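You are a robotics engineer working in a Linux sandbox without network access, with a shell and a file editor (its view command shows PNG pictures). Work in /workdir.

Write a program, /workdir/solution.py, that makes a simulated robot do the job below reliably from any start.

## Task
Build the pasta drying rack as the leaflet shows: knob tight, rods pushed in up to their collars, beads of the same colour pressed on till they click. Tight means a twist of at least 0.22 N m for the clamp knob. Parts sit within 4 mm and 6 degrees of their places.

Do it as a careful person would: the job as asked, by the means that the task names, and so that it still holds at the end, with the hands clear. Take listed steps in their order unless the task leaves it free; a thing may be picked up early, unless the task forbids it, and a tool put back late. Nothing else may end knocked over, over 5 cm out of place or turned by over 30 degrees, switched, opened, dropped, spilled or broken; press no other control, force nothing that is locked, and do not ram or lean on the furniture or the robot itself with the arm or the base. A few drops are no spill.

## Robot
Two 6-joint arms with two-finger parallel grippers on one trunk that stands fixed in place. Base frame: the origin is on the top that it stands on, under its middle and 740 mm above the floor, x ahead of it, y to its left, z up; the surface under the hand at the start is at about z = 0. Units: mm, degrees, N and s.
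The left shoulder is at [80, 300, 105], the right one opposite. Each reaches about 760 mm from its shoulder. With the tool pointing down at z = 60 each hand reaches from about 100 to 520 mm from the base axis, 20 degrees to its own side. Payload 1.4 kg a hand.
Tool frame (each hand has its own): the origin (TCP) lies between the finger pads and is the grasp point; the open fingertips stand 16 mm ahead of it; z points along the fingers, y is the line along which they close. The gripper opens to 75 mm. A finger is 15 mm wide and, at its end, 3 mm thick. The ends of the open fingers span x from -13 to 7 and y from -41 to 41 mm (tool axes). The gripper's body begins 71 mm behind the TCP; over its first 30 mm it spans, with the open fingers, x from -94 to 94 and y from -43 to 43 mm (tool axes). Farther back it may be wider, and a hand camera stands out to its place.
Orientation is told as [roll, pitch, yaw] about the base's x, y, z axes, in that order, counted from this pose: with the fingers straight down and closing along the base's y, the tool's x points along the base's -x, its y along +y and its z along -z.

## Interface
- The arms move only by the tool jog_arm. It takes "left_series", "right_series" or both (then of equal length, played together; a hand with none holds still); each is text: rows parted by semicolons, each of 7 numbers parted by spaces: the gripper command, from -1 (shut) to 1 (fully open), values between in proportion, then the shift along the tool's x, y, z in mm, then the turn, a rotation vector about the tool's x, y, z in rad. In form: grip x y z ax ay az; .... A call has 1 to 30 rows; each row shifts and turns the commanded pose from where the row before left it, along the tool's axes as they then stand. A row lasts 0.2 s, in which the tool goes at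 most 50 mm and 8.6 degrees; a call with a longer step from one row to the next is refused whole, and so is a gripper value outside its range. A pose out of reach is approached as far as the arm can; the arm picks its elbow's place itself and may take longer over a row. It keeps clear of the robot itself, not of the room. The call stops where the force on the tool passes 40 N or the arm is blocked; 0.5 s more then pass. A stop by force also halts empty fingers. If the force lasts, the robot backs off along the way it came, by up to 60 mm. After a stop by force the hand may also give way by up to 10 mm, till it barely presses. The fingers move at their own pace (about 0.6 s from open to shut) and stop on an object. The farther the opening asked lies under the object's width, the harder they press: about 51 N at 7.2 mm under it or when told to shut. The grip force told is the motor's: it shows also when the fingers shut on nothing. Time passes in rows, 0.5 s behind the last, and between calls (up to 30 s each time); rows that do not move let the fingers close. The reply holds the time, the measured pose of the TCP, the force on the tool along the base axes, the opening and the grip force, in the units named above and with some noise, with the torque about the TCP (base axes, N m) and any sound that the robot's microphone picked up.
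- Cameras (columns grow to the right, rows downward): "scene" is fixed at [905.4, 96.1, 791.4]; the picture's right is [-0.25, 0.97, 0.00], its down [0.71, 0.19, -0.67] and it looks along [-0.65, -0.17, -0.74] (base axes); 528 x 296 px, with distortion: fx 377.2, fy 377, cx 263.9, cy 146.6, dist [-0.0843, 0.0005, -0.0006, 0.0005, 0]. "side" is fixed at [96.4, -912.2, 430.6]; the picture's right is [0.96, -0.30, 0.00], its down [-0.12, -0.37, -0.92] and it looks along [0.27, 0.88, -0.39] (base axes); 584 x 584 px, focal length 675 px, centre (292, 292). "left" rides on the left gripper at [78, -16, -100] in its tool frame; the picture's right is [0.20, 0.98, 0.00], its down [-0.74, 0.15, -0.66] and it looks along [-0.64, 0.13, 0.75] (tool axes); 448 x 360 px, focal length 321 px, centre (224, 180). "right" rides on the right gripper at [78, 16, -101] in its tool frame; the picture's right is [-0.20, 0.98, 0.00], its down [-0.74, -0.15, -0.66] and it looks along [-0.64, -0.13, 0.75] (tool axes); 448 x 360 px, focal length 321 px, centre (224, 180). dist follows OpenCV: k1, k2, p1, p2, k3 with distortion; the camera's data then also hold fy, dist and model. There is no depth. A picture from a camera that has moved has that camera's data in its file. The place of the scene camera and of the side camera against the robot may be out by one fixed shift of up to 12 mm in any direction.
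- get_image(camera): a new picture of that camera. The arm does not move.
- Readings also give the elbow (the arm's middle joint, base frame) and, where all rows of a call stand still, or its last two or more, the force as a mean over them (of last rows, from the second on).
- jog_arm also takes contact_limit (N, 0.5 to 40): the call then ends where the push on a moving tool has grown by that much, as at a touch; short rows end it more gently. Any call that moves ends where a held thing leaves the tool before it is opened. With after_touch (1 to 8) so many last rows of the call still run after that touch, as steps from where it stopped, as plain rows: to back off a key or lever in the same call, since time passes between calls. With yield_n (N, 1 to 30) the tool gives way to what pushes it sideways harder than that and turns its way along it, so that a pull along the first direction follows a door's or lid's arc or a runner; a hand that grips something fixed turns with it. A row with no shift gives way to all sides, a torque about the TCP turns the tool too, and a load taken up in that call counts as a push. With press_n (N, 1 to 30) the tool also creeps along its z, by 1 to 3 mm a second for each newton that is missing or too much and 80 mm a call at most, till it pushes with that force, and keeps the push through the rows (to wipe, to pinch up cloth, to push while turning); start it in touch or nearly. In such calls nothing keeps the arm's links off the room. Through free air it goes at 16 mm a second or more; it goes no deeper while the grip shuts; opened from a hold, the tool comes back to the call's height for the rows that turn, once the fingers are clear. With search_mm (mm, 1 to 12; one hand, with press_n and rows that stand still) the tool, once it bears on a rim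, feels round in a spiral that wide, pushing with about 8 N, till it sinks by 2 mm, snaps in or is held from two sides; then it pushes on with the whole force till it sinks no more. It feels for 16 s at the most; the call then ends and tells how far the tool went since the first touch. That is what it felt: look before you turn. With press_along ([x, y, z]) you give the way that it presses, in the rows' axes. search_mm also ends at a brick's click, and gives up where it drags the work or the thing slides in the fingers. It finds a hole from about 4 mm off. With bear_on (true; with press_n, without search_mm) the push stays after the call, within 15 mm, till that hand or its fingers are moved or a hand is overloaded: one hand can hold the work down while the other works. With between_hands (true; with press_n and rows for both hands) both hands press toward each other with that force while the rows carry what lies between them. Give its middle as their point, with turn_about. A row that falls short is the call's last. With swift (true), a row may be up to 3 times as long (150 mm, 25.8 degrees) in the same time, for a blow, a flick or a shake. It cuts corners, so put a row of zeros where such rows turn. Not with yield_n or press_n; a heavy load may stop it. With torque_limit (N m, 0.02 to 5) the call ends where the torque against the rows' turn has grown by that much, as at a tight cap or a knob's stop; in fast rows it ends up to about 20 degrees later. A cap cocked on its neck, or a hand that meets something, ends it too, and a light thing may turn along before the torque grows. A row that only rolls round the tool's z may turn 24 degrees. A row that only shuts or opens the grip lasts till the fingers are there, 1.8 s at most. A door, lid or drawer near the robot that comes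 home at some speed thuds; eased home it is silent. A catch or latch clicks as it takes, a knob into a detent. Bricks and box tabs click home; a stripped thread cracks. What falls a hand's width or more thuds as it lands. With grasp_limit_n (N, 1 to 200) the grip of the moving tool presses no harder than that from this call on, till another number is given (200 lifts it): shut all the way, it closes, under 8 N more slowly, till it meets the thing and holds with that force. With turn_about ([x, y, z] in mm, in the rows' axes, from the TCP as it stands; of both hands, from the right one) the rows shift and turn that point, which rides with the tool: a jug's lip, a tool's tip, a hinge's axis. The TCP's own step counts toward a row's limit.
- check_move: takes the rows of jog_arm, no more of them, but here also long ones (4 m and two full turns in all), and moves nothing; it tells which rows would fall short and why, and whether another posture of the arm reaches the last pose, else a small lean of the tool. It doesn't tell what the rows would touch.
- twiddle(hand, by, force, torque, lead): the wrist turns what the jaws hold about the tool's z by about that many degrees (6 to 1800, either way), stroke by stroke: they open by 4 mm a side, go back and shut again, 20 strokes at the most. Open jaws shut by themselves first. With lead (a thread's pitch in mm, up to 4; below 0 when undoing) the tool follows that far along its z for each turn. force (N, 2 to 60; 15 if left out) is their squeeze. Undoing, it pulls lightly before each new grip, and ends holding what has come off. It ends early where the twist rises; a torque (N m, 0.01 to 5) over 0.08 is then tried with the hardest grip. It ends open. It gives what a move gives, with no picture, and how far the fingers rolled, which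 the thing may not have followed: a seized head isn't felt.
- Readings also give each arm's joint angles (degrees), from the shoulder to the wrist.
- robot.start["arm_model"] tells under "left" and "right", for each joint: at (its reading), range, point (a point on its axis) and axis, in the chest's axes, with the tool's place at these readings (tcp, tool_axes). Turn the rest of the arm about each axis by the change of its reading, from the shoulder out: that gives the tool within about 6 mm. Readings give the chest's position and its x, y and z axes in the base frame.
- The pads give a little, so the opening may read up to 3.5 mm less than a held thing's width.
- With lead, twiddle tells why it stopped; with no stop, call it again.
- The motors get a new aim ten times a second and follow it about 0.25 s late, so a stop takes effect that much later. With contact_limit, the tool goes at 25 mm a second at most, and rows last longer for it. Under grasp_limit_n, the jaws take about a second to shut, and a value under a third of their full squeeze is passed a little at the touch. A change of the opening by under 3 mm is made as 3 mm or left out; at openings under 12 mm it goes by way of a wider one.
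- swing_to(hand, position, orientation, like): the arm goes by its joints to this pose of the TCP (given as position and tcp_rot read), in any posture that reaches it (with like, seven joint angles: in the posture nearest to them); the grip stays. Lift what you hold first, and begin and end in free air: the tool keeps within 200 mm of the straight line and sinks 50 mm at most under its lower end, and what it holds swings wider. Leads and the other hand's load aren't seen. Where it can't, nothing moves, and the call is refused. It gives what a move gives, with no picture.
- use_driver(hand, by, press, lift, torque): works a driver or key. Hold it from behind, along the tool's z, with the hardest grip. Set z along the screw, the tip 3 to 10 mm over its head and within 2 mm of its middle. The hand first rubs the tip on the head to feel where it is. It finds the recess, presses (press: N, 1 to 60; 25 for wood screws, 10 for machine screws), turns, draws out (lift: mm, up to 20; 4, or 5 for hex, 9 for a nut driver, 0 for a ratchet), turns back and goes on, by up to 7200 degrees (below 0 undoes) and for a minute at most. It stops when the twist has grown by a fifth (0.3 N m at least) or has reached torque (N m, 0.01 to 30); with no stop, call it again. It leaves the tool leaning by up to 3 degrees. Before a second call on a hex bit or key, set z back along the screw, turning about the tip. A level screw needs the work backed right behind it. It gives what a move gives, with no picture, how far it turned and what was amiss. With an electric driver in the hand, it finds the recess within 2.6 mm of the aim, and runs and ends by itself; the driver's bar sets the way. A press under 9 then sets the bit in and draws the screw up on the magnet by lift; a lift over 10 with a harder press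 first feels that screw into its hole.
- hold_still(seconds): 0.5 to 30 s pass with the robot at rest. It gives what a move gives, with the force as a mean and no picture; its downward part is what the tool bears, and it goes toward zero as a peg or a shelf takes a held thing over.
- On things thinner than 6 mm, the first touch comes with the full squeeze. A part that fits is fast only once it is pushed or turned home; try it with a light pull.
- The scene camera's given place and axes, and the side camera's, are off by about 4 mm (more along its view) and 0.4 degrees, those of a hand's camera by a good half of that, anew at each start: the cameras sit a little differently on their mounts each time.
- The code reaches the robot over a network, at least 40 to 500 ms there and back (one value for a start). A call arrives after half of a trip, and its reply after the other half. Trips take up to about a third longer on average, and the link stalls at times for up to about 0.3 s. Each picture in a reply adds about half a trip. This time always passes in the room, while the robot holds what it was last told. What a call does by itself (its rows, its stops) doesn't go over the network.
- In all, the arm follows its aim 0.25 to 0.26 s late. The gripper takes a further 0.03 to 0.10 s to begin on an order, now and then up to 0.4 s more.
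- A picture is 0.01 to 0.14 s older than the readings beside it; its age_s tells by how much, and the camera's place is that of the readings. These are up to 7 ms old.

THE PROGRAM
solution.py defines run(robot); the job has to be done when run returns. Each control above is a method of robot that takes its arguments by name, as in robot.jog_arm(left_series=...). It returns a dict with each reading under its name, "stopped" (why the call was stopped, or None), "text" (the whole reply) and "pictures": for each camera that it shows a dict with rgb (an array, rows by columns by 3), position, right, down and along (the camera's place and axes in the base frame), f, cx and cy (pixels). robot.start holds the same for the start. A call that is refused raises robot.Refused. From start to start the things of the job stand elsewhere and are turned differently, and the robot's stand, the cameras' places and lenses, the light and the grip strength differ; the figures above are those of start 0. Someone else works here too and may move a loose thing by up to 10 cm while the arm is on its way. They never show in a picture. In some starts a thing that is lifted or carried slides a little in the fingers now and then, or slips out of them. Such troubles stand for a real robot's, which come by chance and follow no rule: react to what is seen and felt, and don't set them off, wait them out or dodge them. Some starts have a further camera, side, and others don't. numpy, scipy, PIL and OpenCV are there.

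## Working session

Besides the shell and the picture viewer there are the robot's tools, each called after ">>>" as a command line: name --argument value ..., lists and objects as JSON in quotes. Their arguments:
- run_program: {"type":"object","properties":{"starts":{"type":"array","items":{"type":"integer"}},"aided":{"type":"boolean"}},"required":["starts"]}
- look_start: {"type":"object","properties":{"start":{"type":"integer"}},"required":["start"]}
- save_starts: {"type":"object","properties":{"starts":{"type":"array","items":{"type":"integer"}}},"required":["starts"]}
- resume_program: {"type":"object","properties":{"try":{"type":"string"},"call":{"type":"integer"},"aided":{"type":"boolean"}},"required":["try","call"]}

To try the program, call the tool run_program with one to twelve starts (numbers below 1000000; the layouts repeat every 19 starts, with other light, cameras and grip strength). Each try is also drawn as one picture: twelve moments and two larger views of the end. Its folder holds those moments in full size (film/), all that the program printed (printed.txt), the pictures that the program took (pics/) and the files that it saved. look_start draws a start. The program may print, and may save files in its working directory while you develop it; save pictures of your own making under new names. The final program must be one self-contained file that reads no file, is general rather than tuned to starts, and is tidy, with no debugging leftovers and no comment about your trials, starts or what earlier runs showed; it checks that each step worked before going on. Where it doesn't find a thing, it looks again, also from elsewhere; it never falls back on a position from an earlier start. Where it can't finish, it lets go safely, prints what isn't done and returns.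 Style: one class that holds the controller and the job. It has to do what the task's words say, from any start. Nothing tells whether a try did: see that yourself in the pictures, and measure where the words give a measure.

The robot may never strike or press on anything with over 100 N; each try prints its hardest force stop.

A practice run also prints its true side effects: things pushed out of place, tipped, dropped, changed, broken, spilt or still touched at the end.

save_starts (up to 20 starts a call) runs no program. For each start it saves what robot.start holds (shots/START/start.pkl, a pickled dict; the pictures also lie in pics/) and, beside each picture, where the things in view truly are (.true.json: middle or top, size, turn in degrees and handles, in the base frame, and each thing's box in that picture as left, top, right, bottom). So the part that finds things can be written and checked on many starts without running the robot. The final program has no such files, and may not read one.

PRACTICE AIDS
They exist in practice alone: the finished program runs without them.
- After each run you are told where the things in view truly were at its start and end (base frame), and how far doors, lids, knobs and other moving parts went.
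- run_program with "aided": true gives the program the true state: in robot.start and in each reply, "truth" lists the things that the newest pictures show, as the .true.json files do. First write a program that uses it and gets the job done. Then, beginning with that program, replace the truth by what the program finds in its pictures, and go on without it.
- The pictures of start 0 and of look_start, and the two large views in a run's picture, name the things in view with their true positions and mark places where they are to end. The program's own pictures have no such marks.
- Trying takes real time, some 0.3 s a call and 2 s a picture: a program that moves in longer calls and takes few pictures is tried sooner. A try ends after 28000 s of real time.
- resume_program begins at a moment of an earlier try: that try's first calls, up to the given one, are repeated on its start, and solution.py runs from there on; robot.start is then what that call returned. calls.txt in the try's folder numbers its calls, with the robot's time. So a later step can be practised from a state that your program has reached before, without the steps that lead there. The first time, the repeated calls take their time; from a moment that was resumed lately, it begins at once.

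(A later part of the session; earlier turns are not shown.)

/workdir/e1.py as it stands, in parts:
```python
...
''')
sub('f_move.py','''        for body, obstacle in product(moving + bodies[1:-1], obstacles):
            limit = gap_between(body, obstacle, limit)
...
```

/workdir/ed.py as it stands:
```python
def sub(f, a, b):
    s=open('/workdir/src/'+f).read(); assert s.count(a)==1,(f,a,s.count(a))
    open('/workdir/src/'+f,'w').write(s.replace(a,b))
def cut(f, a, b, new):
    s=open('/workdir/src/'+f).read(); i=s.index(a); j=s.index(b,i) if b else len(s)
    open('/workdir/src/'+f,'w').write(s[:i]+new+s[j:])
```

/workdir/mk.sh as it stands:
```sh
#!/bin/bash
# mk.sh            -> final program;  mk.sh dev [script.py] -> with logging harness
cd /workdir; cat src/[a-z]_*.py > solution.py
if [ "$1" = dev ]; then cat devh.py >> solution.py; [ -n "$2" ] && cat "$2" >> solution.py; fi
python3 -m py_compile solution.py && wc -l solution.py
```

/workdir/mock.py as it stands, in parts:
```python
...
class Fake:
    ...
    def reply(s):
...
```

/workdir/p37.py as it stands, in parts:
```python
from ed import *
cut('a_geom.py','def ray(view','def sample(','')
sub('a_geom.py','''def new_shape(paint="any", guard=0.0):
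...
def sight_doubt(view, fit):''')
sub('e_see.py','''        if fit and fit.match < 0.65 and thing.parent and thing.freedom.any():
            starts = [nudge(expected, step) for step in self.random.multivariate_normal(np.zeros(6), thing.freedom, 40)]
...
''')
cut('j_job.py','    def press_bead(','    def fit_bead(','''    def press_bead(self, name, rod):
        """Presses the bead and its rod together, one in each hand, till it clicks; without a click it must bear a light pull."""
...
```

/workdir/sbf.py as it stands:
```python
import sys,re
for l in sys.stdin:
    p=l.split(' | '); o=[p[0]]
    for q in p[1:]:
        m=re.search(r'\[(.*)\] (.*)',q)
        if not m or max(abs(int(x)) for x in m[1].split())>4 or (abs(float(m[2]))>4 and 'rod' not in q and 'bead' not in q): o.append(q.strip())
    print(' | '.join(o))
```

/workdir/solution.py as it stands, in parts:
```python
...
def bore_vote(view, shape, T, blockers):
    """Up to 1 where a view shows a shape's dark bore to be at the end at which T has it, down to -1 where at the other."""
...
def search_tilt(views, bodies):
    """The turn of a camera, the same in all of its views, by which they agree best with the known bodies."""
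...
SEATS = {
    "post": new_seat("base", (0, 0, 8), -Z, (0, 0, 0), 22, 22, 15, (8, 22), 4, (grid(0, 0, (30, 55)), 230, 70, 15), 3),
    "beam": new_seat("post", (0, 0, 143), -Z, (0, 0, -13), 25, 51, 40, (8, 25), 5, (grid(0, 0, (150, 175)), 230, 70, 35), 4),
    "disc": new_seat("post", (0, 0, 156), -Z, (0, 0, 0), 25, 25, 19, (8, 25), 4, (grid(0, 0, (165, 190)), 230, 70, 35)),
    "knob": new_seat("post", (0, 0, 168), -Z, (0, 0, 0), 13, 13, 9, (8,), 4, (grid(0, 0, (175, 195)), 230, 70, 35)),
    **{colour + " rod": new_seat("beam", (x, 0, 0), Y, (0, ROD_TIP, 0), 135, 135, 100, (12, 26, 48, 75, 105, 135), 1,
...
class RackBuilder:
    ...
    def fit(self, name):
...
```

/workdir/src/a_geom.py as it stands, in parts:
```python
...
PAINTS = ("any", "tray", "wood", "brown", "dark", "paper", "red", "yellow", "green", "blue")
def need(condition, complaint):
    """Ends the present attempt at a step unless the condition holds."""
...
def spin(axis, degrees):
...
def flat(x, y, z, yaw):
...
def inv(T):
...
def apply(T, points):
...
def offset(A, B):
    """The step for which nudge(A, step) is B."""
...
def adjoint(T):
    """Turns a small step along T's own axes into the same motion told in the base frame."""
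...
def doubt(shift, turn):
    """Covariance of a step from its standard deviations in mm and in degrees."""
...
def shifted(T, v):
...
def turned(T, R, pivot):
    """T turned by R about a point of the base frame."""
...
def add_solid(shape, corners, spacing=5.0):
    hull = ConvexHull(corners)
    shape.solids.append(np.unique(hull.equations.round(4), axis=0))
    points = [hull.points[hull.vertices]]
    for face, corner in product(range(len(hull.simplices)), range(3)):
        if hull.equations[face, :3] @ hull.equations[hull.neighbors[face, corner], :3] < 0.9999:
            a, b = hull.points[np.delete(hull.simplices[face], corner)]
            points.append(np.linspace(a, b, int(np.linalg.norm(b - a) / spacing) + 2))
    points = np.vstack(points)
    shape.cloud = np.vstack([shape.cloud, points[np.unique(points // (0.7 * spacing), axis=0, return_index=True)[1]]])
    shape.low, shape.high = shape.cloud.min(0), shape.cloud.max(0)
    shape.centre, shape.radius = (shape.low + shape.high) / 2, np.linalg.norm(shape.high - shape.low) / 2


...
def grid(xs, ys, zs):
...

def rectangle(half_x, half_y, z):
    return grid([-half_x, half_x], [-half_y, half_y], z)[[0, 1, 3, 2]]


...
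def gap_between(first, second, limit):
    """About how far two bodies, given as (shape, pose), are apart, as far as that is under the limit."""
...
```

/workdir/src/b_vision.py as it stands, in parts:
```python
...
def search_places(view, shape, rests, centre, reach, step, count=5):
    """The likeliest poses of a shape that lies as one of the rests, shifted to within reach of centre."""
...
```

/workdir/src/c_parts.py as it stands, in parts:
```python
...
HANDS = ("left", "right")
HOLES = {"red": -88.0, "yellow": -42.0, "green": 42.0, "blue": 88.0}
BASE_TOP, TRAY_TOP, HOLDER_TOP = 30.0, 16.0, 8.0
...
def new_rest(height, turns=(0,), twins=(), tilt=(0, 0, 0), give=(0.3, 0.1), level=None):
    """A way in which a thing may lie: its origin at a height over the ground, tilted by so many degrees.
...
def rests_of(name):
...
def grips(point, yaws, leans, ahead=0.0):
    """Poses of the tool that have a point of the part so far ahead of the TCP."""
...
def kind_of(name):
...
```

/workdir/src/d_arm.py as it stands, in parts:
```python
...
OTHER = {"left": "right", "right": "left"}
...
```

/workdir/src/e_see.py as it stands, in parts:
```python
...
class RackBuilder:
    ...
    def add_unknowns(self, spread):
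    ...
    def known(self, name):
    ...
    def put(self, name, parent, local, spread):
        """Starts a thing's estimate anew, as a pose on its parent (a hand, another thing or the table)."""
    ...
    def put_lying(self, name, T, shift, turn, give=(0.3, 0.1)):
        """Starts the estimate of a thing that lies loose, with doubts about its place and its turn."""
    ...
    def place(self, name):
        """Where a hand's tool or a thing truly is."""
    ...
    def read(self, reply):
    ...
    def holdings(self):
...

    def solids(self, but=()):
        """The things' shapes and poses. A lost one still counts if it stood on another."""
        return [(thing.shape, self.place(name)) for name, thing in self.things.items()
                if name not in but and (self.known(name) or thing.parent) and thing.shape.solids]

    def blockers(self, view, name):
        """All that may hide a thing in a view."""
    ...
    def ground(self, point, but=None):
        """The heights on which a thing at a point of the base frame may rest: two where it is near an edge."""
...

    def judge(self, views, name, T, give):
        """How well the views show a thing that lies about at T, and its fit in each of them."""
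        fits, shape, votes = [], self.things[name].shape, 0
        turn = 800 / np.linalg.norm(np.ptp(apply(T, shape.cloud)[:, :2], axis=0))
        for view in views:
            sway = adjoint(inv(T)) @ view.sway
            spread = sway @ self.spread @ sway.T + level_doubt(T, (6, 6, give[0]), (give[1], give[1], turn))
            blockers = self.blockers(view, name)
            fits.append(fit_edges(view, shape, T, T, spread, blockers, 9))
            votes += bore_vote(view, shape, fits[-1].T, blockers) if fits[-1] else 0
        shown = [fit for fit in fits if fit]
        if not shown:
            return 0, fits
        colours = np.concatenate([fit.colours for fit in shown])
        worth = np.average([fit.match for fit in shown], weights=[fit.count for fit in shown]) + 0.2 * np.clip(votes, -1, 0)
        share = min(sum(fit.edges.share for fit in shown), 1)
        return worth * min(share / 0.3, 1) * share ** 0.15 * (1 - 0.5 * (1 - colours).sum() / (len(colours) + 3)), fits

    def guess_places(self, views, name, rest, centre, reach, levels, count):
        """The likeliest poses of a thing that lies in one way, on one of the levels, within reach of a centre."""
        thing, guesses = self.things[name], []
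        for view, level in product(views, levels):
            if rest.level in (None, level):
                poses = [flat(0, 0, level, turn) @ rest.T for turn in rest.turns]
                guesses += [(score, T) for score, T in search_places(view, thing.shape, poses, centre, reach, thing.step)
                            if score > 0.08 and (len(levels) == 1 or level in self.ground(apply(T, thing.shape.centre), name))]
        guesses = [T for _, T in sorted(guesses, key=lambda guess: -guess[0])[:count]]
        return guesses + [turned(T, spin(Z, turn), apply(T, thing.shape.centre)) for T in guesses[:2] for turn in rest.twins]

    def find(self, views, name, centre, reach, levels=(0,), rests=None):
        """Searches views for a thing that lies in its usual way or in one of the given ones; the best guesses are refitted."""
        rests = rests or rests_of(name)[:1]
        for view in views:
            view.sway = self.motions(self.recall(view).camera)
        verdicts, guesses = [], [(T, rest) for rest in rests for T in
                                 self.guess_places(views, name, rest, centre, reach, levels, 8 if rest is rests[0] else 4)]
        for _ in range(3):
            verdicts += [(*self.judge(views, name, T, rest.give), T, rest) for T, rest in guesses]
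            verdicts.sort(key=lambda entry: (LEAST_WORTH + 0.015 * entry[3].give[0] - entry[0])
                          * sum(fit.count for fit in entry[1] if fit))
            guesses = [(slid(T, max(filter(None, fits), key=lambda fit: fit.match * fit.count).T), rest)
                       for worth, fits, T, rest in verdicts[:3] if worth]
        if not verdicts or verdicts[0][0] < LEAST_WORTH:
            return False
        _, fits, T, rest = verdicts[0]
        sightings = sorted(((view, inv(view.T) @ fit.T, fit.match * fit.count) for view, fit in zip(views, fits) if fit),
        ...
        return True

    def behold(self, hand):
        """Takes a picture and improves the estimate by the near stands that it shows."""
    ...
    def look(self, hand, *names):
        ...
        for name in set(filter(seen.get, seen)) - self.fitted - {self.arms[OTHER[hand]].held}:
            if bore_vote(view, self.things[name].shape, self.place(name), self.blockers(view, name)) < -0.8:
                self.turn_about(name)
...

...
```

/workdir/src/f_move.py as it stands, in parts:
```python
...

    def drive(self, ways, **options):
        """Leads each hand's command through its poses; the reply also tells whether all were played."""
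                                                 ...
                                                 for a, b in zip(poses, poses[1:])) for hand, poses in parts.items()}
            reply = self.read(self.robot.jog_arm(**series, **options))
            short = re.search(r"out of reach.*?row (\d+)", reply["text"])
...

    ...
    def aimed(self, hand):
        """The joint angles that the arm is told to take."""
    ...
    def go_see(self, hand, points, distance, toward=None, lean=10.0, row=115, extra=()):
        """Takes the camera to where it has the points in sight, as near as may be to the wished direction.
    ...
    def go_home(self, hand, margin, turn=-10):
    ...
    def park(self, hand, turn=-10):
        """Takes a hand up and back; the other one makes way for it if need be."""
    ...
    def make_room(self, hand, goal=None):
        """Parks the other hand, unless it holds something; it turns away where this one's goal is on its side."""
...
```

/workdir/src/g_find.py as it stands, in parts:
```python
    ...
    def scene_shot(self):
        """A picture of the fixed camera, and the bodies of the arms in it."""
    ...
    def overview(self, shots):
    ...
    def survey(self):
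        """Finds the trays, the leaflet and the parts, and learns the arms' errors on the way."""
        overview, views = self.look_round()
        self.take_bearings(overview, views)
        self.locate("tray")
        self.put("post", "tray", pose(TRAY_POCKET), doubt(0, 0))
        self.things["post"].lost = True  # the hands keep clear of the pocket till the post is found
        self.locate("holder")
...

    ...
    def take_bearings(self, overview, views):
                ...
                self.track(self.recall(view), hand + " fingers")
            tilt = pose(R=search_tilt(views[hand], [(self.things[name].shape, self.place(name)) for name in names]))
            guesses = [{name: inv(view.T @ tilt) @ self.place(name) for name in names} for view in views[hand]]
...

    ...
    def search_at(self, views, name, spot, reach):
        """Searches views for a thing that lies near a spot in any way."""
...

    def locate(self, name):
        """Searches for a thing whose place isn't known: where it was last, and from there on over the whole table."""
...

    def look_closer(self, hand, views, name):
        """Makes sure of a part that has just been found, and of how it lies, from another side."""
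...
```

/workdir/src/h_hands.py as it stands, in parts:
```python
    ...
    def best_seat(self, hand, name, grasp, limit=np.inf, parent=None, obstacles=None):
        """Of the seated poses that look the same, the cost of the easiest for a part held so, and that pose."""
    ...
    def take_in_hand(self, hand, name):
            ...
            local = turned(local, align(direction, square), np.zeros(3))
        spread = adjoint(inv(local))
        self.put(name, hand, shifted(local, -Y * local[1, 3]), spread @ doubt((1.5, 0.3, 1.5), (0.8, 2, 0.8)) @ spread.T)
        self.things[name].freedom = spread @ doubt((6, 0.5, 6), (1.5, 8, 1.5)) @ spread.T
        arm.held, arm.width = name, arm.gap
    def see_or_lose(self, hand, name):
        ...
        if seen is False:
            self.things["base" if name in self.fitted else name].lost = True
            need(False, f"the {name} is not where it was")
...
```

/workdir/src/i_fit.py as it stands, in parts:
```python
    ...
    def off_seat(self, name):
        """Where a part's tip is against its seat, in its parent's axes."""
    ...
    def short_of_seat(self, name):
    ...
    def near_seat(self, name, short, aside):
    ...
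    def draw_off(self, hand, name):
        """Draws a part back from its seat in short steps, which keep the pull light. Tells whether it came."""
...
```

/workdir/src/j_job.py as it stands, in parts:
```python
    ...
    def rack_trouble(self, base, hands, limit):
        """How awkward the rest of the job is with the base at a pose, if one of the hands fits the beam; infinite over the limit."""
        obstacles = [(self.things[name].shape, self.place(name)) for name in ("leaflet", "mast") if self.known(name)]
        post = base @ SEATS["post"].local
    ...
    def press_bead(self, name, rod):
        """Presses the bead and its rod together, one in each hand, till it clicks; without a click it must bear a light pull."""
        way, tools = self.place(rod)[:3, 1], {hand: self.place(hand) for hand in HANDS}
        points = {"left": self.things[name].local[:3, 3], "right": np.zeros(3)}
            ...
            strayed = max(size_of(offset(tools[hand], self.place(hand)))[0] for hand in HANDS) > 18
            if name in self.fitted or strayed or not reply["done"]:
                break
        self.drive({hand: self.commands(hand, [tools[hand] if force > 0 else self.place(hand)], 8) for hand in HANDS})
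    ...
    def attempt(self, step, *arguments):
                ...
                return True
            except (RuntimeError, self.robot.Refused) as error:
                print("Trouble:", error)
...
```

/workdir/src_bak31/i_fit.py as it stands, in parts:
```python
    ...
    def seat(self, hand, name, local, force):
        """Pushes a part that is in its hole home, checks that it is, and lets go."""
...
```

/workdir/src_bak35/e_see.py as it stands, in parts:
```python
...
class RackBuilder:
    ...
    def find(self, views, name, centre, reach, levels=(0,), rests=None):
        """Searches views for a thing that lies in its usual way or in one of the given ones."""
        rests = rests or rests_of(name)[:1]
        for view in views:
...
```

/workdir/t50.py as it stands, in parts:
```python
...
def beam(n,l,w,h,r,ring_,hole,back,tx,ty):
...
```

```bash
cd /workdir && python3 - <<'E'
from ed import *
# --- behaviour
sub('e_see.py','''        colours = np.concatenate([fit.colours for fit in shown])
        worth = np.average([fit.match for fit in shown], weights=[fit.count for fit in shown]) + 0.2 * np.clip(votes, -1, 0)
        share = min(sum(fit.edges.share for fit in shown), 1)
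        return worth * min(share / 0.3, 1) * share ** 0.15 * (1 - 0.5 * (1 - colours).sum() / (len(colours) + 3)), fits
''','''        match = np.average([fit.match for fit in shown], weights=[fit.count for fit in shown])
        share = min(sum(fit.edges.share for fit in shown), 1)
        colours = np.concatenate([fit.colours for fit in shown])
        worth = (match + 0.2 * np.clip(votes, -1, 0)) * min(share / 0.3, 1) * share ** 0.15
        worth *= 1 - 0.5 * (1 - colours).sum() / (len(colours) + 3)
        return worth * (0.7 if self.crowded(name, T) else 1), fits
''')
sub('e_see.py','''    def judge(self, views, name, T, give):
''','''    def crowded(self, name, T):
        """Whether a part at T would reach into another one."""
        others = [self.body(other) for other in SEATS if other != name and self.known(other)]
        return name in SEATS and any(gap_between((self.things[name].shape, T), body, 0) < -3 for body in others)

    def judge(self, views, name, T, give):
''')
sub('e_see.py','''        return [(thing.shape, self.place(name)) for name, thing in self.things.items()
''','''        return [self.body(name) for name, thing in self.things.items()
''')
sub('e_see.py','''    def solids(self, but=()):
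        """The things' shapes and poses. A lost one still counts if it stood on another."""
''','''    def body(self, name):
        return self.things[name].shape, self.place(name)

    def solids(self, but=()):
        """The things' shapes and poses. A lost one still counts if it stood on another."""
''')
sub('g_find.py','''search_tilt(views[hand], [(self.things[name].shape, self.place(name)) for name in names]))''','''search_tilt(views[hand], [self.body(name) for name in names]))''')
sub('j_job.py','''[(self.things[name].shape, self.place(name)) for name in ("leaflet", "mast") if self.known(name)]''','''[self.body(name) for name in ("leaflet", "mast") if self.known(name)]''')
sub('e_see.py','''bore_vote(view, self.things[name].shape, self.place(name), self.blockers(view, name))''','''bore_vote(view, *self.body(name), self.blockers(view, name))''')
cut('f_move.py','    def drive(self, ways','            reply = self.read(self.robot.jog_arm','''    def series(self, hand, poses):
        """The rows that lead a hand's command from the first of the poses through the others."""
        rows = [(self.arms[hand].grip, *offset(a, b)) for a, b in zip(poses, poses[1:])]
        return ";".join(" ".join(f"{value:.5f}" for value in row) for row in rows)

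    def drive(self, ways, **options):
        """Leads each hand's command through its poses in the same time; the reply tells whether all were played."""
        count, before = max(map(len, ways.values())), {hand: (self.arms[hand].q, self.aimed(hand)) for hand in ways}
        ways = {hand: [self.arms[hand].command, *(poses[i * len(poses) // count] for i in range(count))]
                for hand, poses in ways.items()}
        for first in range(0, count, 30):
            parts = {hand: poses[first:first + 31] for hand, poses in ways.items()}
            series = {hand + "_series": self.series(hand, poses) for hand, poses in parts.items()}
''')
sub('j_job.py','''        """Presses the bead and its rod together, one in each hand, till it clicks; without a click it must bear a light pull."""
''','''        """Presses the bead and its rod together, one in each hand, harder and harder till it clicks.

        Where no click is heard, the bead must bear a light pull."""
''')
sub('j_job.py','''            if name in self.fitted or strayed or not reply["done"]:
''','''            if name in self.fitted or strayed or not (reply["done"] or "blocked" in str(reply["stopped"])):
''')
sub('j_job.py','''            except (RuntimeError, self.robot.Refused) as error:''','''            except Exception as error:''')
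# --- layout
sub('a_geom.py','''    shape.cloud = np.vstack([shape.cloud, points[np.unique(points // (0.7 * spacing), axis=0, return_index=True)[1]]])''','''    shape.cloud = np.vstack([shape.cloud, points[np.unique(points // (0.7 * spacing), axis=0, return_index=True)[1]]])''')
E
awk 'length>120 {print FILENAME":"FNR": "$0}' src/*.py
cat > unused.py <<'E'
import ast,re,sys
s=open('solution.py').read(); t=ast.parse(s); names=set()
for n in ast.walk(t):
    if isinstance(n,(ast.FunctionDef,ast.ClassDef)): names.add(n.name)
    if isinstance(n,ast.alias): names.add(n.asname or n.name)
    if isinstance(n,ast.keyword) and n.arg: names.add(n.arg)
for n in t.body:
    if isinstance(n,ast.Assign):
        for m in ast.walk(n.targets[0]):
            if isinstance(m,ast.Name): names.add(m.id)
print('once:',[n for n in names if len(re.findall(r'\b%s\b'%n,s))<2])
for f in ast.walk(t):
    if isinstance(f,ast.FunctionDef):
        st={m.id for m in ast.walk(f) if isinstance(m,ast.Name) and isinstance(m.ctx,ast.Store)}|{a.arg for a in f.args.args}
        ld={m.id for m in ast.walk(f) if isinstance(m,ast.Name) and isinstance(m.ctx,ast.Load)}
        if st-ld-{'_','self'}: print(f.name,st-ld)
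E
./mk.sh; python3 unused.py
```

```text
src/a_geom.py:154:     return SimpleNamespace(solids=[], cloud=np.zeros((0, 3)), centre=np.zeros(3), radius=0.0, guard=guard, leeway=leeway,
src/a_geom.py:224:     """A convex turned body from (place on the axis, radius) pairs; rims lists its sharp corners, soft its round ones."""
src/b_vision.py:138:     """Up to 1 where a view shows a shape's dark bore to be at the end at which T has it, down to -1 where at the other."""
src/b_vision.py:141:     points = apply(T, np.array([rings + (np.sign(facing) * shape.high[1] + slip) * Y for slip in np.linspace(-1.2, 1.2, 5)]))
src/c_parts.py:154:     "post": [new_rest(-12, (0, 45, 90, 135), (45, 90, 135), level=TRAY_TOP), new_rest(0, (0, 45, 90, 135), (45, 90, 135)),
src/c_parts.py:155:              new_rest(12.7, range(0, 360, 6), [180], 90 * X, (2, 2)), new_rest(17.3, range(0, 360, 6), [180], 90 * Y, (2, 2))],
src/c_parts.py:225:     "bead": new_kind(("left",), (20.5, 21, 20.5), 20, (Y,), range(0, 360, 10), grips((0, 0.5, 0), [-90], (30, 20, 10, 40), 12.5),
src/c_parts.py:232:     "beam": new_seat("post", (0, 0, 143), -Z, (0, 0, -13), 25, 51, 40, (8, 25), 5, (grid(0, 0, (150, 175)), 230, 70, 35), 4),
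src/c_parts.py:237:     **{colour + " bead": new_seat(colour + " rod", (0, 119, 0), -Y, (0, -11, 0), 12, 25, -9, (10,), 26) for colour in HOLES},
src/e_see.py:58:         self.things[name] = SimpleNamespace(shape=shape, step=step, roughness=roughness, parent=None, local=None, lost=False,
src/e_see.py:59:                                             misses=0, freedom=np.zeros((6, 6)), slot=self.add_unknowns(np.zeros((6, 6))))
src/e_see.py:63:         return thing.local is not None and not thing.lost and (thing.parent not in self.things or self.known(thing.parent))
src/e_see.py:277:                 guesses += [(score, T) for score, T in search_places(view, thing.shape, poses, centre, reach, thing.step)
src/e_see.py:278:                             if score > 0.08 and (len(levels) == 1 or level in self.ground(apply(T, thing.shape.centre), name))]
src/e_see.py:280:         return guesses + [turned(T, spin(Z, turn), apply(T, thing.shape.centre)) for T in guesses[:2] for turn in rest.twins]
src/e_see.py:283:         """Searches views for a thing that lies in its usual way or in one of the given ones; the best guesses are refitted."""
src/e_see.py:288:                                  self.guess_places(views, name, rest, centre, reach, levels, 8 if rest is rests[0] else 4)]
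src/e_see.py:298:         sightings = sorted(((view, inv(view.T) @ fit.T, fit.match * fit.count) for view, fit in zip(views, fits) if fit),
src/f_move.py:267:             if self.go_home(hand, margin, turn) or self.go_home(OTHER[hand], margin) and self.go_home(hand, margin, turn):
src/g_find.py:104:         last = self.place(name if thing.local is not None else "tray" if self.known("tray") else "right")[:3, 3] * (1, 1, 0)
src/g_find.py:110:         spots = sorted(grid(range(150, 620, 150), range(-450, 451, 150), 0), key=lambda spot: np.linalg.norm(spot - last))
src/g_find.py:112:             hands = sorted(HANDS, key=lambda hand: (bool(self.arms[hand].held), np.linalg.norm(self.arms[hand].foot - spot)))
src/g_find.py:117:                     if self.search_at(views, name, spot, 150) and (name not in SEATS or self.look_closer(hand, views, name)):
src/h_hands.py:48:         spots = sorted(grid(np.arange(140, 540, 35), np.arange(-400, 401, 35), 0), key=lambda spot: np.linalg.norm(spot - near))
src/h_hands.py:84:         near = 300 * X + 0.7 * Y * np.mean([self.arms[hand].foot[1] for hand in {takes[0][0], *kind_of(name).hands[:1]}])
src/h_hands.py:106:         self.put(name, hand, shifted(local, -Y * local[1, 3]), spread @ doubt((1.5, 0.3, 1.5), (0.8, 2, 0.8)) @ spread.T)
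src/i_fit.py:13:         return self.short_of_seat(name) < short and np.linalg.norm(np.cross(self.off_seat(name), SEATS[name].way)) < aside
src/i_fit.py:27:         """Finds the base if it is lost, and sets its estimate back on the table and the post's and beam's into their seats."""
src/i_fit.py:59:         """Takes hold of a part that is in its hole, by one of the better grasps if it can. Gives the hand and the seat."""
src/i_fit.py:132:         """Presses a caught part on lightly and sweeps its tip to and fro, in a new direction each time, so that it slips in.
src/i_fit.py:223:                 if self.near_seat(name, min(seat.stays, seat.depth - 3), 6) or not self.draw_off(hand, name) and seat.stays > 0:
src/j_job.py:5:         """How awkward the rest of the job is with the base at a pose, if one of the hands fits the beam; infinite over the limit."""
src/j_job.py:14:                 least = min(least, 0.7 * rank + self.best_seat(hand, name, grasp, least - 0.7 * rank, parent, obstacles)[0])
src/j_job.py:79:         """Slides the base, where that is needed, till its length points away from the robot and there is room round it."""
src/j_job.py:112:             strokes += [(hand, [yaw for yaw, _ in run]) for good, run in groupby(zip(yaws, free), lambda entry: entry[1]) if good]
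2269 solution.py
once: ['return_index', 'borderMode', 'torque_limit', '__init__', 'endpoint', 'indices', 'indexing', 'default', 'return_predecessors', 'maxsize']
```

```bash
cd /workdir && python3 - <<'E'
from ed import *
sub('a_geom.py','''    return SimpleNamespace(solids=[], cloud=np.zeros((0, 3)), centre=np.zeros(3), radius=0.0, guard=guard, leeway=leeway,
                           bored=bored, paint=PAINTS.index(paint), edges=np.zeros((0, 18)), rounds=np.zeros((0, 10)))''','''    return SimpleNamespace(paint=PAINTS.index(paint), guard=guard, leeway=leeway, bored=bored,
                           solids=[], cloud=np.zeros((0, 3)), centre=np.zeros(3), radius=0.0,
                           edges=np.zeros((0, 18)), rounds=np.zeros((0, 10)))''')
sub('a_geom.py','''rims lists its sharp corners, soft its round ones."""''','''rims are its sharp corners, soft its round ones."""''')
sub('a_geom.py','''def rectangle(half_x''','''def nearest_first(points, to):
    return sorted(points, key=lambda point: np.linalg.norm(point - to))


def rectangle(half_x''')
sub('b_vision.py','''"""Up to 1 where a view shows a shape's dark bore to be at the end at which T has it, down to -1 where at the other."""''','''"""Up to 1 where a view shows a shape's dark bore at the end at which T has it, down to -1 where at the other."""''')
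sub('b_vision.py','''    points = apply(T, np.array([rings + (np.sign(facing) * shape.high[1] + slip) * Y for slip in np.linspace(-1.2, 1.2, 5)]))
''','''    ends = np.sign(facing) * shape.high[1] + np.linspace(-1.2, 1.2, 5)
    points = apply(T, [rings + end * Y for end in ends])
''')
sub('c_parts.py','''    "post": [new_rest(-12, (0, 45, 90, 135), (45, 90, 135), level=TRAY_TOP), new_rest(0, (0, 45, 90, 135), (45, 90, 135)),
             new_rest(12.7, range(0, 360, 6), [180], 90 * X, (2, 2)), new_rest(17.3, range(0, 360, 6), [180], 90 * Y, (2, 2))],''','''    "post": [new_rest(-12, (0, 45, 90, 135), (45, 90, 135), level=TRAY_TOP),
             new_rest(0, (0, 45, 90, 135), (45, 90, 135)),
             new_rest(12.7, range(0, 360, 6), [180], 90 * X, (2, 2)),
             new_rest(17.3, range(0, 360, 6), [180], 90 * Y, (2, 2))],''')
sub('c_parts.py','''range(0, 360, 10), grips((0, 0.5, 0), [-90], (30, 20, 10, 40), 12.5),
''','''range(0, 360, 10),
                     grips((0, 0.5, 0), [-90], (30, 20, 10, 40), 12.5),
''')
sub('c_parts.py','''(8, 25), 5, (grid(0, 0, (150, 175)), 230, 70, 35), 4),''','''(8, 25), 5,
                     (grid(0, 0, (150, 175)), 230, 70, 35), 4),''')
sub('c_parts.py','''-9, (10,), 26) for colour in HOLES},''','''-9, (10,), 26)
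       for colour in HOLES},''')
sub('e_see.py','''        self.things[name] = SimpleNamespace(shape=shape, step=step, roughness=roughness, parent=None, local=None, lost=False,
                                            misses=0, freedom=np.zeros((6, 6)), slot=self.add_unknowns(np.zeros((6, 6))))''','''        self.things[name] = SimpleNamespace(shape=shape, step=step, roughness=roughness, parent=None, local=None,
                                            lost=False, misses=0, freedom=np.zeros((6, 6)),
                                            slot=self.add_unknowns(np.zeros((6, 6))))''')
sub('e_see.py','''        return thing.local is not None and not thing.lost and (thing.parent not in self.things or self.known(thing.parent))''','''        if thing.local is None or thing.lost:
            return False
        return thing.parent not in self.things or self.known(thing.parent)''')
cut('e_see.py','        thing, guesses = self.things[name], []','    def find(self','''        shape, guesses = self.things[name].shape, []
        for view, level in product(views, [level for level in levels if rest.level in (None, level)]):
            poses = [flat(0, 0, level, turn) @ rest.T for turn in rest.turns]
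            for score, T in search_places(view, shape, poses, centre, reach, self.things[name].step):
                if score > 0.08 and (len(levels) == 1 or level in self.ground(apply(T, shape.centre), name)):
                    guesses.append((score, T))
        guesses = [T for _, T in sorted(guesses, key=lambda guess: -guess[0])[:count]]
        return guesses + [turned(T, spin(Z, turn), apply(T, shape.centre)) for T in guesses[:2] for turn in rest.twins]

''')
sub('e_see.py','''"""Searches views for a thing that lies in its usual way or in one of the given ones; the best guesses are refitted."""
        rests = rests or rests_of(name)[:1]''','''"""Searches views for a thing that lies in its usual way or in one of the given ones."""
        rests, guesses, verdicts = rests or rests_of(name)[:1], [], []''')
sub('e_see.py','''        verdicts, guesses = [], [(T, rest) for rest in rests for T in
                                 self.guess_places(views, name, rest, centre, reach, levels, 8 if rest is rests[0] else 4)]
''','''        for rest in rests:
            count = 8 if rest is rests[0] else 4
            guesses += [(T, rest) for T in self.guess_places(views, name, rest, centre, reach, levels, count)]
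''')
sub('e_see.py','''        sightings = sorted(((view, inv(view.T) @ fit.T, fit.match * fit.count) for view, fit in zip(views, fits) if fit),
                           key=lambda sighting: -sighting[2])
        self.put_lying(name, T, 30, 12, rest.give)
        for view, local, _ in sightings:''','''        sightings = [(view, inv(view.T) @ fit.T, fit.match * fit.count) for view, fit in zip(views, fits) if fit]
        self.put_lying(name, T, 30, 12, rest.give)
        for view, local, _ in sorted(sightings, key=lambda sighting: -sighting[2]):''')
sub('f_move.py','''            if self.go_home(hand, margin, turn) or self.go_home(OTHER[hand], margin) and self.go_home(hand, margin, turn):
                return
''','''            if self.go_home(hand, margin, turn):
                return
            if self.go_home(OTHER[hand], margin) and self.go_home(hand, margin, turn):
                return
''')
cut('g_find.py','    def locate(self, name):','    def look_closer','''    def look_for(self, name, spot):
        """Searches round a spot of the table, with the nearest free hand that can see it."""
        def effort(hand):
            return bool(self.arms[hand].held), np.linalg.norm(self.arms[hand].foot - spot)

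        for hand in sorted(HANDS, key=effort):
            self.make_room(hand)
            if self.go_see(hand, spot + 20 * Z, 320, None, 5, 130):
                views = [self.behold(hand)]
                found = self.search_at(views, name, spot, 150)
                return found and (name not in SEATS or self.look_closer(hand, views, name))
        return False

    def locate(self, name):
        """Searches for a thing whose place isn't known: where it was last, and from there on over the whole table."""
        if self.known(name):
            return
        start = name if self.things[name].local is not None else "tray" if self.known("tray") else "right"
        last = self.place(start)[:3, 3] * (1, 1, 0)
        if name == "base" and self.fitted:
            for hand in set(HANDS) - set(self.holdings().values()):
                self.park(hand)
            if self.search_at([self.overview([self.scene_shot()])], name, last, 130):
                return
        spots = [last, *nearest_first(grid(range(150, 620, 150), range(-450, 451, 150), 0), last)]
        need(any(self.look_for(name, spot) for spot in spots), f"the {name} is nowhere to be seen")

''')
sub('g_find.py','''        """Finds the trays, the leaflet and the parts, and learns the arms' errors on the way."""''','''        """Finds the trays, the leaflet and the parts, and learns the arms' errors on the way.

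        Till the post is found, the hands keep clear of the tray's pocket for it."""''')
sub('g_find.py','''lost = True  # the hands keep clear of the pocket till the post is found''','''lost = True''')
sub('h_hands.py','''sorted(grid(np.arange(140, 540, 35), np.arange(-400, 401, 35), 0), key=lambda spot: np.linalg.norm(spot - near))''','''nearest_first(grid(range(140, 540, 35), range(-400, 401, 35), 0), near)''')
sub('h_hands.py','''        near = 300 * X + 0.7 * Y * np.mean([self.arms[hand].foot[1] for hand in {takes[0][0], *kind_of(name).hands[:1]}])
''','''        sides = [self.arms[hand].foot[1] for hand in (takes[0][0], kind_of(name).hands[0])]
        near = 300 * X + 0.7 * np.mean(sides) * Y
''')
sub('h_hands.py','''        spread = adjoint(inv(local))
        self.put(name, hand, shifted(local, -Y * local[1, 3]), spread @ doubt((1.5, 0.3, 1.5), (0.8, 2, 0.8)) @ spread.T)
        self.things[name].freedom = spread @ doubt((6, 0.5, 6), (1.5, 8, 1.5)) @ spread.T''','''        axes = adjoint(inv(local))
        self.put(name, hand, shifted(local, -Y * local[1, 3]), axes @ doubt((1.5, 0.3, 1.5), (0.8, 2, 0.8)) @ axes.T)
        self.things[name].freedom = axes @ doubt((6, 0.5, 6), (1.5, 8, 1.5)) @ axes.T''')
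sub('i_fit.py','''        return self.short_of_seat(name) < short and np.linalg.norm(np.cross(self.off_seat(name), SEATS[name].way)) < aside''','''        off_line = np.linalg.norm(np.cross(self.off_seat(name), SEATS[name].way))
        return self.short_of_seat(name) < short and off_line < aside''')
sub('i_fit.py','''"""Finds the base if it is lost, and sets its estimate back on the table and the post's and beam's into their seats."""''','''"""Finds the base if it is lost, and sets the estimates back: the base's level, post and beam in their seats."""''')
sub('i_fit.py','''"""Takes hold of a part that is in its hole, by one of the better grasps if it can. Gives the hand and the seat."""''','''"""Takes hold of a part in its hole, by one of the better grasps if it can. Gives the hand and the seat."""''')
sub('i_fit.py','''"""Presses a caught part on lightly and sweeps its tip to and fro, in a new direction each time, so that it slips in.''','''"""Presses a caught part on lightly and sweeps its tip to and fro, in ever new directions, so that it slips in.''')
sub('i_fit.py','''                if self.near_seat(name, min(seat.stays, seat.depth - 3), 6) or not self.draw_off(hand, name) and seat.stays > 0:
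''','''                deep = self.near_seat(name, min(seat.stays, seat.depth - 3), 6)
                if deep or not self.draw_off(hand, name) and seat.stays > 0:
''')
sub('j_job.py','''"""How awkward the rest of the job is with the base at a pose, if one of the hands fits the beam; infinite over the limit."""''','''"""How awkward the rest of the job is with the base at a pose and one of the hands for the beam.

        Over the limit it counts as infinite."""''')
sub('j_job.py','''                least = min(least, 0.7 * rank + self.best_seat(hand, name, grasp, least - 0.7 * rank, parent, obstacles)[0])''','''                cost, _ = self.best_seat(hand, name, grasp, least - 0.7 * rank, parent, obstacles)
                least = min(least, cost + 0.7 * rank)''')
sub('j_job.py','''"""Slides the base, where that is needed, till its length points away from the robot and there is room round it."""''','''"""Slides the base, if need be, till its length points away from the robot and there is room round it."""''')
sub('j_job.py','''            strokes += [(hand, [yaw for yaw, _ in run]) for good, run in groupby(zip(yaws, free), lambda entry: entry[1]) if good]''','''            stretches = groupby(zip(yaws, free), lambda entry: entry[1])
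            strokes += [(hand, [yaw for yaw, _ in stretch]) for good, stretch in stretches if good]''')
E
awk 'length>120 {print FILENAME":"FNR": "$0}' src/*.py; ./mk.sh; python3 unused.py; cat t34.py; grep -n "def \|^class " mock.py
```

```text
2298 solution.py
once: ['borderMode', 'return_index', 'maxsize', 'indices', 'torque_limit', 'indexing', 'default', 'run', 'endpoint', '__init__', 'return_predecessors']
from mock import *
import off
for st in map(int,sys.argv[1:]):
    c=from_truth(st); t=time.process_time(); g=Dev.attempt.__globals__; g['LOG']=open('v/mock%d.txt'%st,'w')
    print('---',st,fmt(c.place('base')))
    try: c.build()
    except Exception: print(traceback.format_exc()[-600:])
    print(st,'calls',c.robot.n,'t %.0f'%c.robot.t,'cpu %.0f'%(time.process_time()-t),fmt(c.place('base')),len(c.fitted))
3:class Fake:
5:    def __init__(s,c): s.c=c; s.n=0; s.t=0; s.truth={}; s.calls=[]; s.strokes=0
6:    def reply(s):
12:    def jog_arm(s,**k):
33:def mock(c):
35:def LEAN(T):
38:def from_truth(st):
```

```bash
cd /workdir && (timeout 560 python3 t34.py 0 3 > m0.txt 2>&1 & (timeout 560 python3 sbench.py run start28 start90 start76 | python3 sbf.py; timeout 300 python3 t34.py 9) > m1.txt 2>&1; wait); cat m0.txt m1.txt
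```

```text
--- 0 [394. -35.   0.] y91.0 t0.0
0 calls 402 t 757 cpu 41 [369.8 -70.1   0. ] y3.8 t0.0 12
--- 3 [222.   3.   0.] y-1.0 t0.0
Trouble: no hand can move the green bead
Trouble: no hand can move the green bead
Trouble: no hand can move the red bead
Trouble: no hand can move the red bead
3 calls 413 t 752 cpu 49 [249.8  11.2   0. ] y3.6 t0.0 12
033_start28  29s base [-1  0  0] -0 | knob MISSING
036_start76  24s base [ 1 -1  0] 0 | leaflet [ 4 -9  0] 0
036_start90  26s base [0 0 0] 1 | disc [-12   0   0] -0
--- 9 [246. -32.   0.] y-173.0 t0.0
9 calls 412 t 769 cpu 32 [272.8 -10.8   0. ] y-3.8 t0.0 12
```

```bash
cd /workdir && rm -rf src_bak38 && cp -r src src_bak38 && ./mk.sh && tail -5 solution.py && grep -c "DEV HARNESS" solution.py; md5sum solution.py
```

```text
2298 solution.py
            self.attempt(self.park, hand)


def run(robot):
    RackBuilder(robot).build()
0
ecf520c31f6accae4cba77bb986a9c78  solution.py
```

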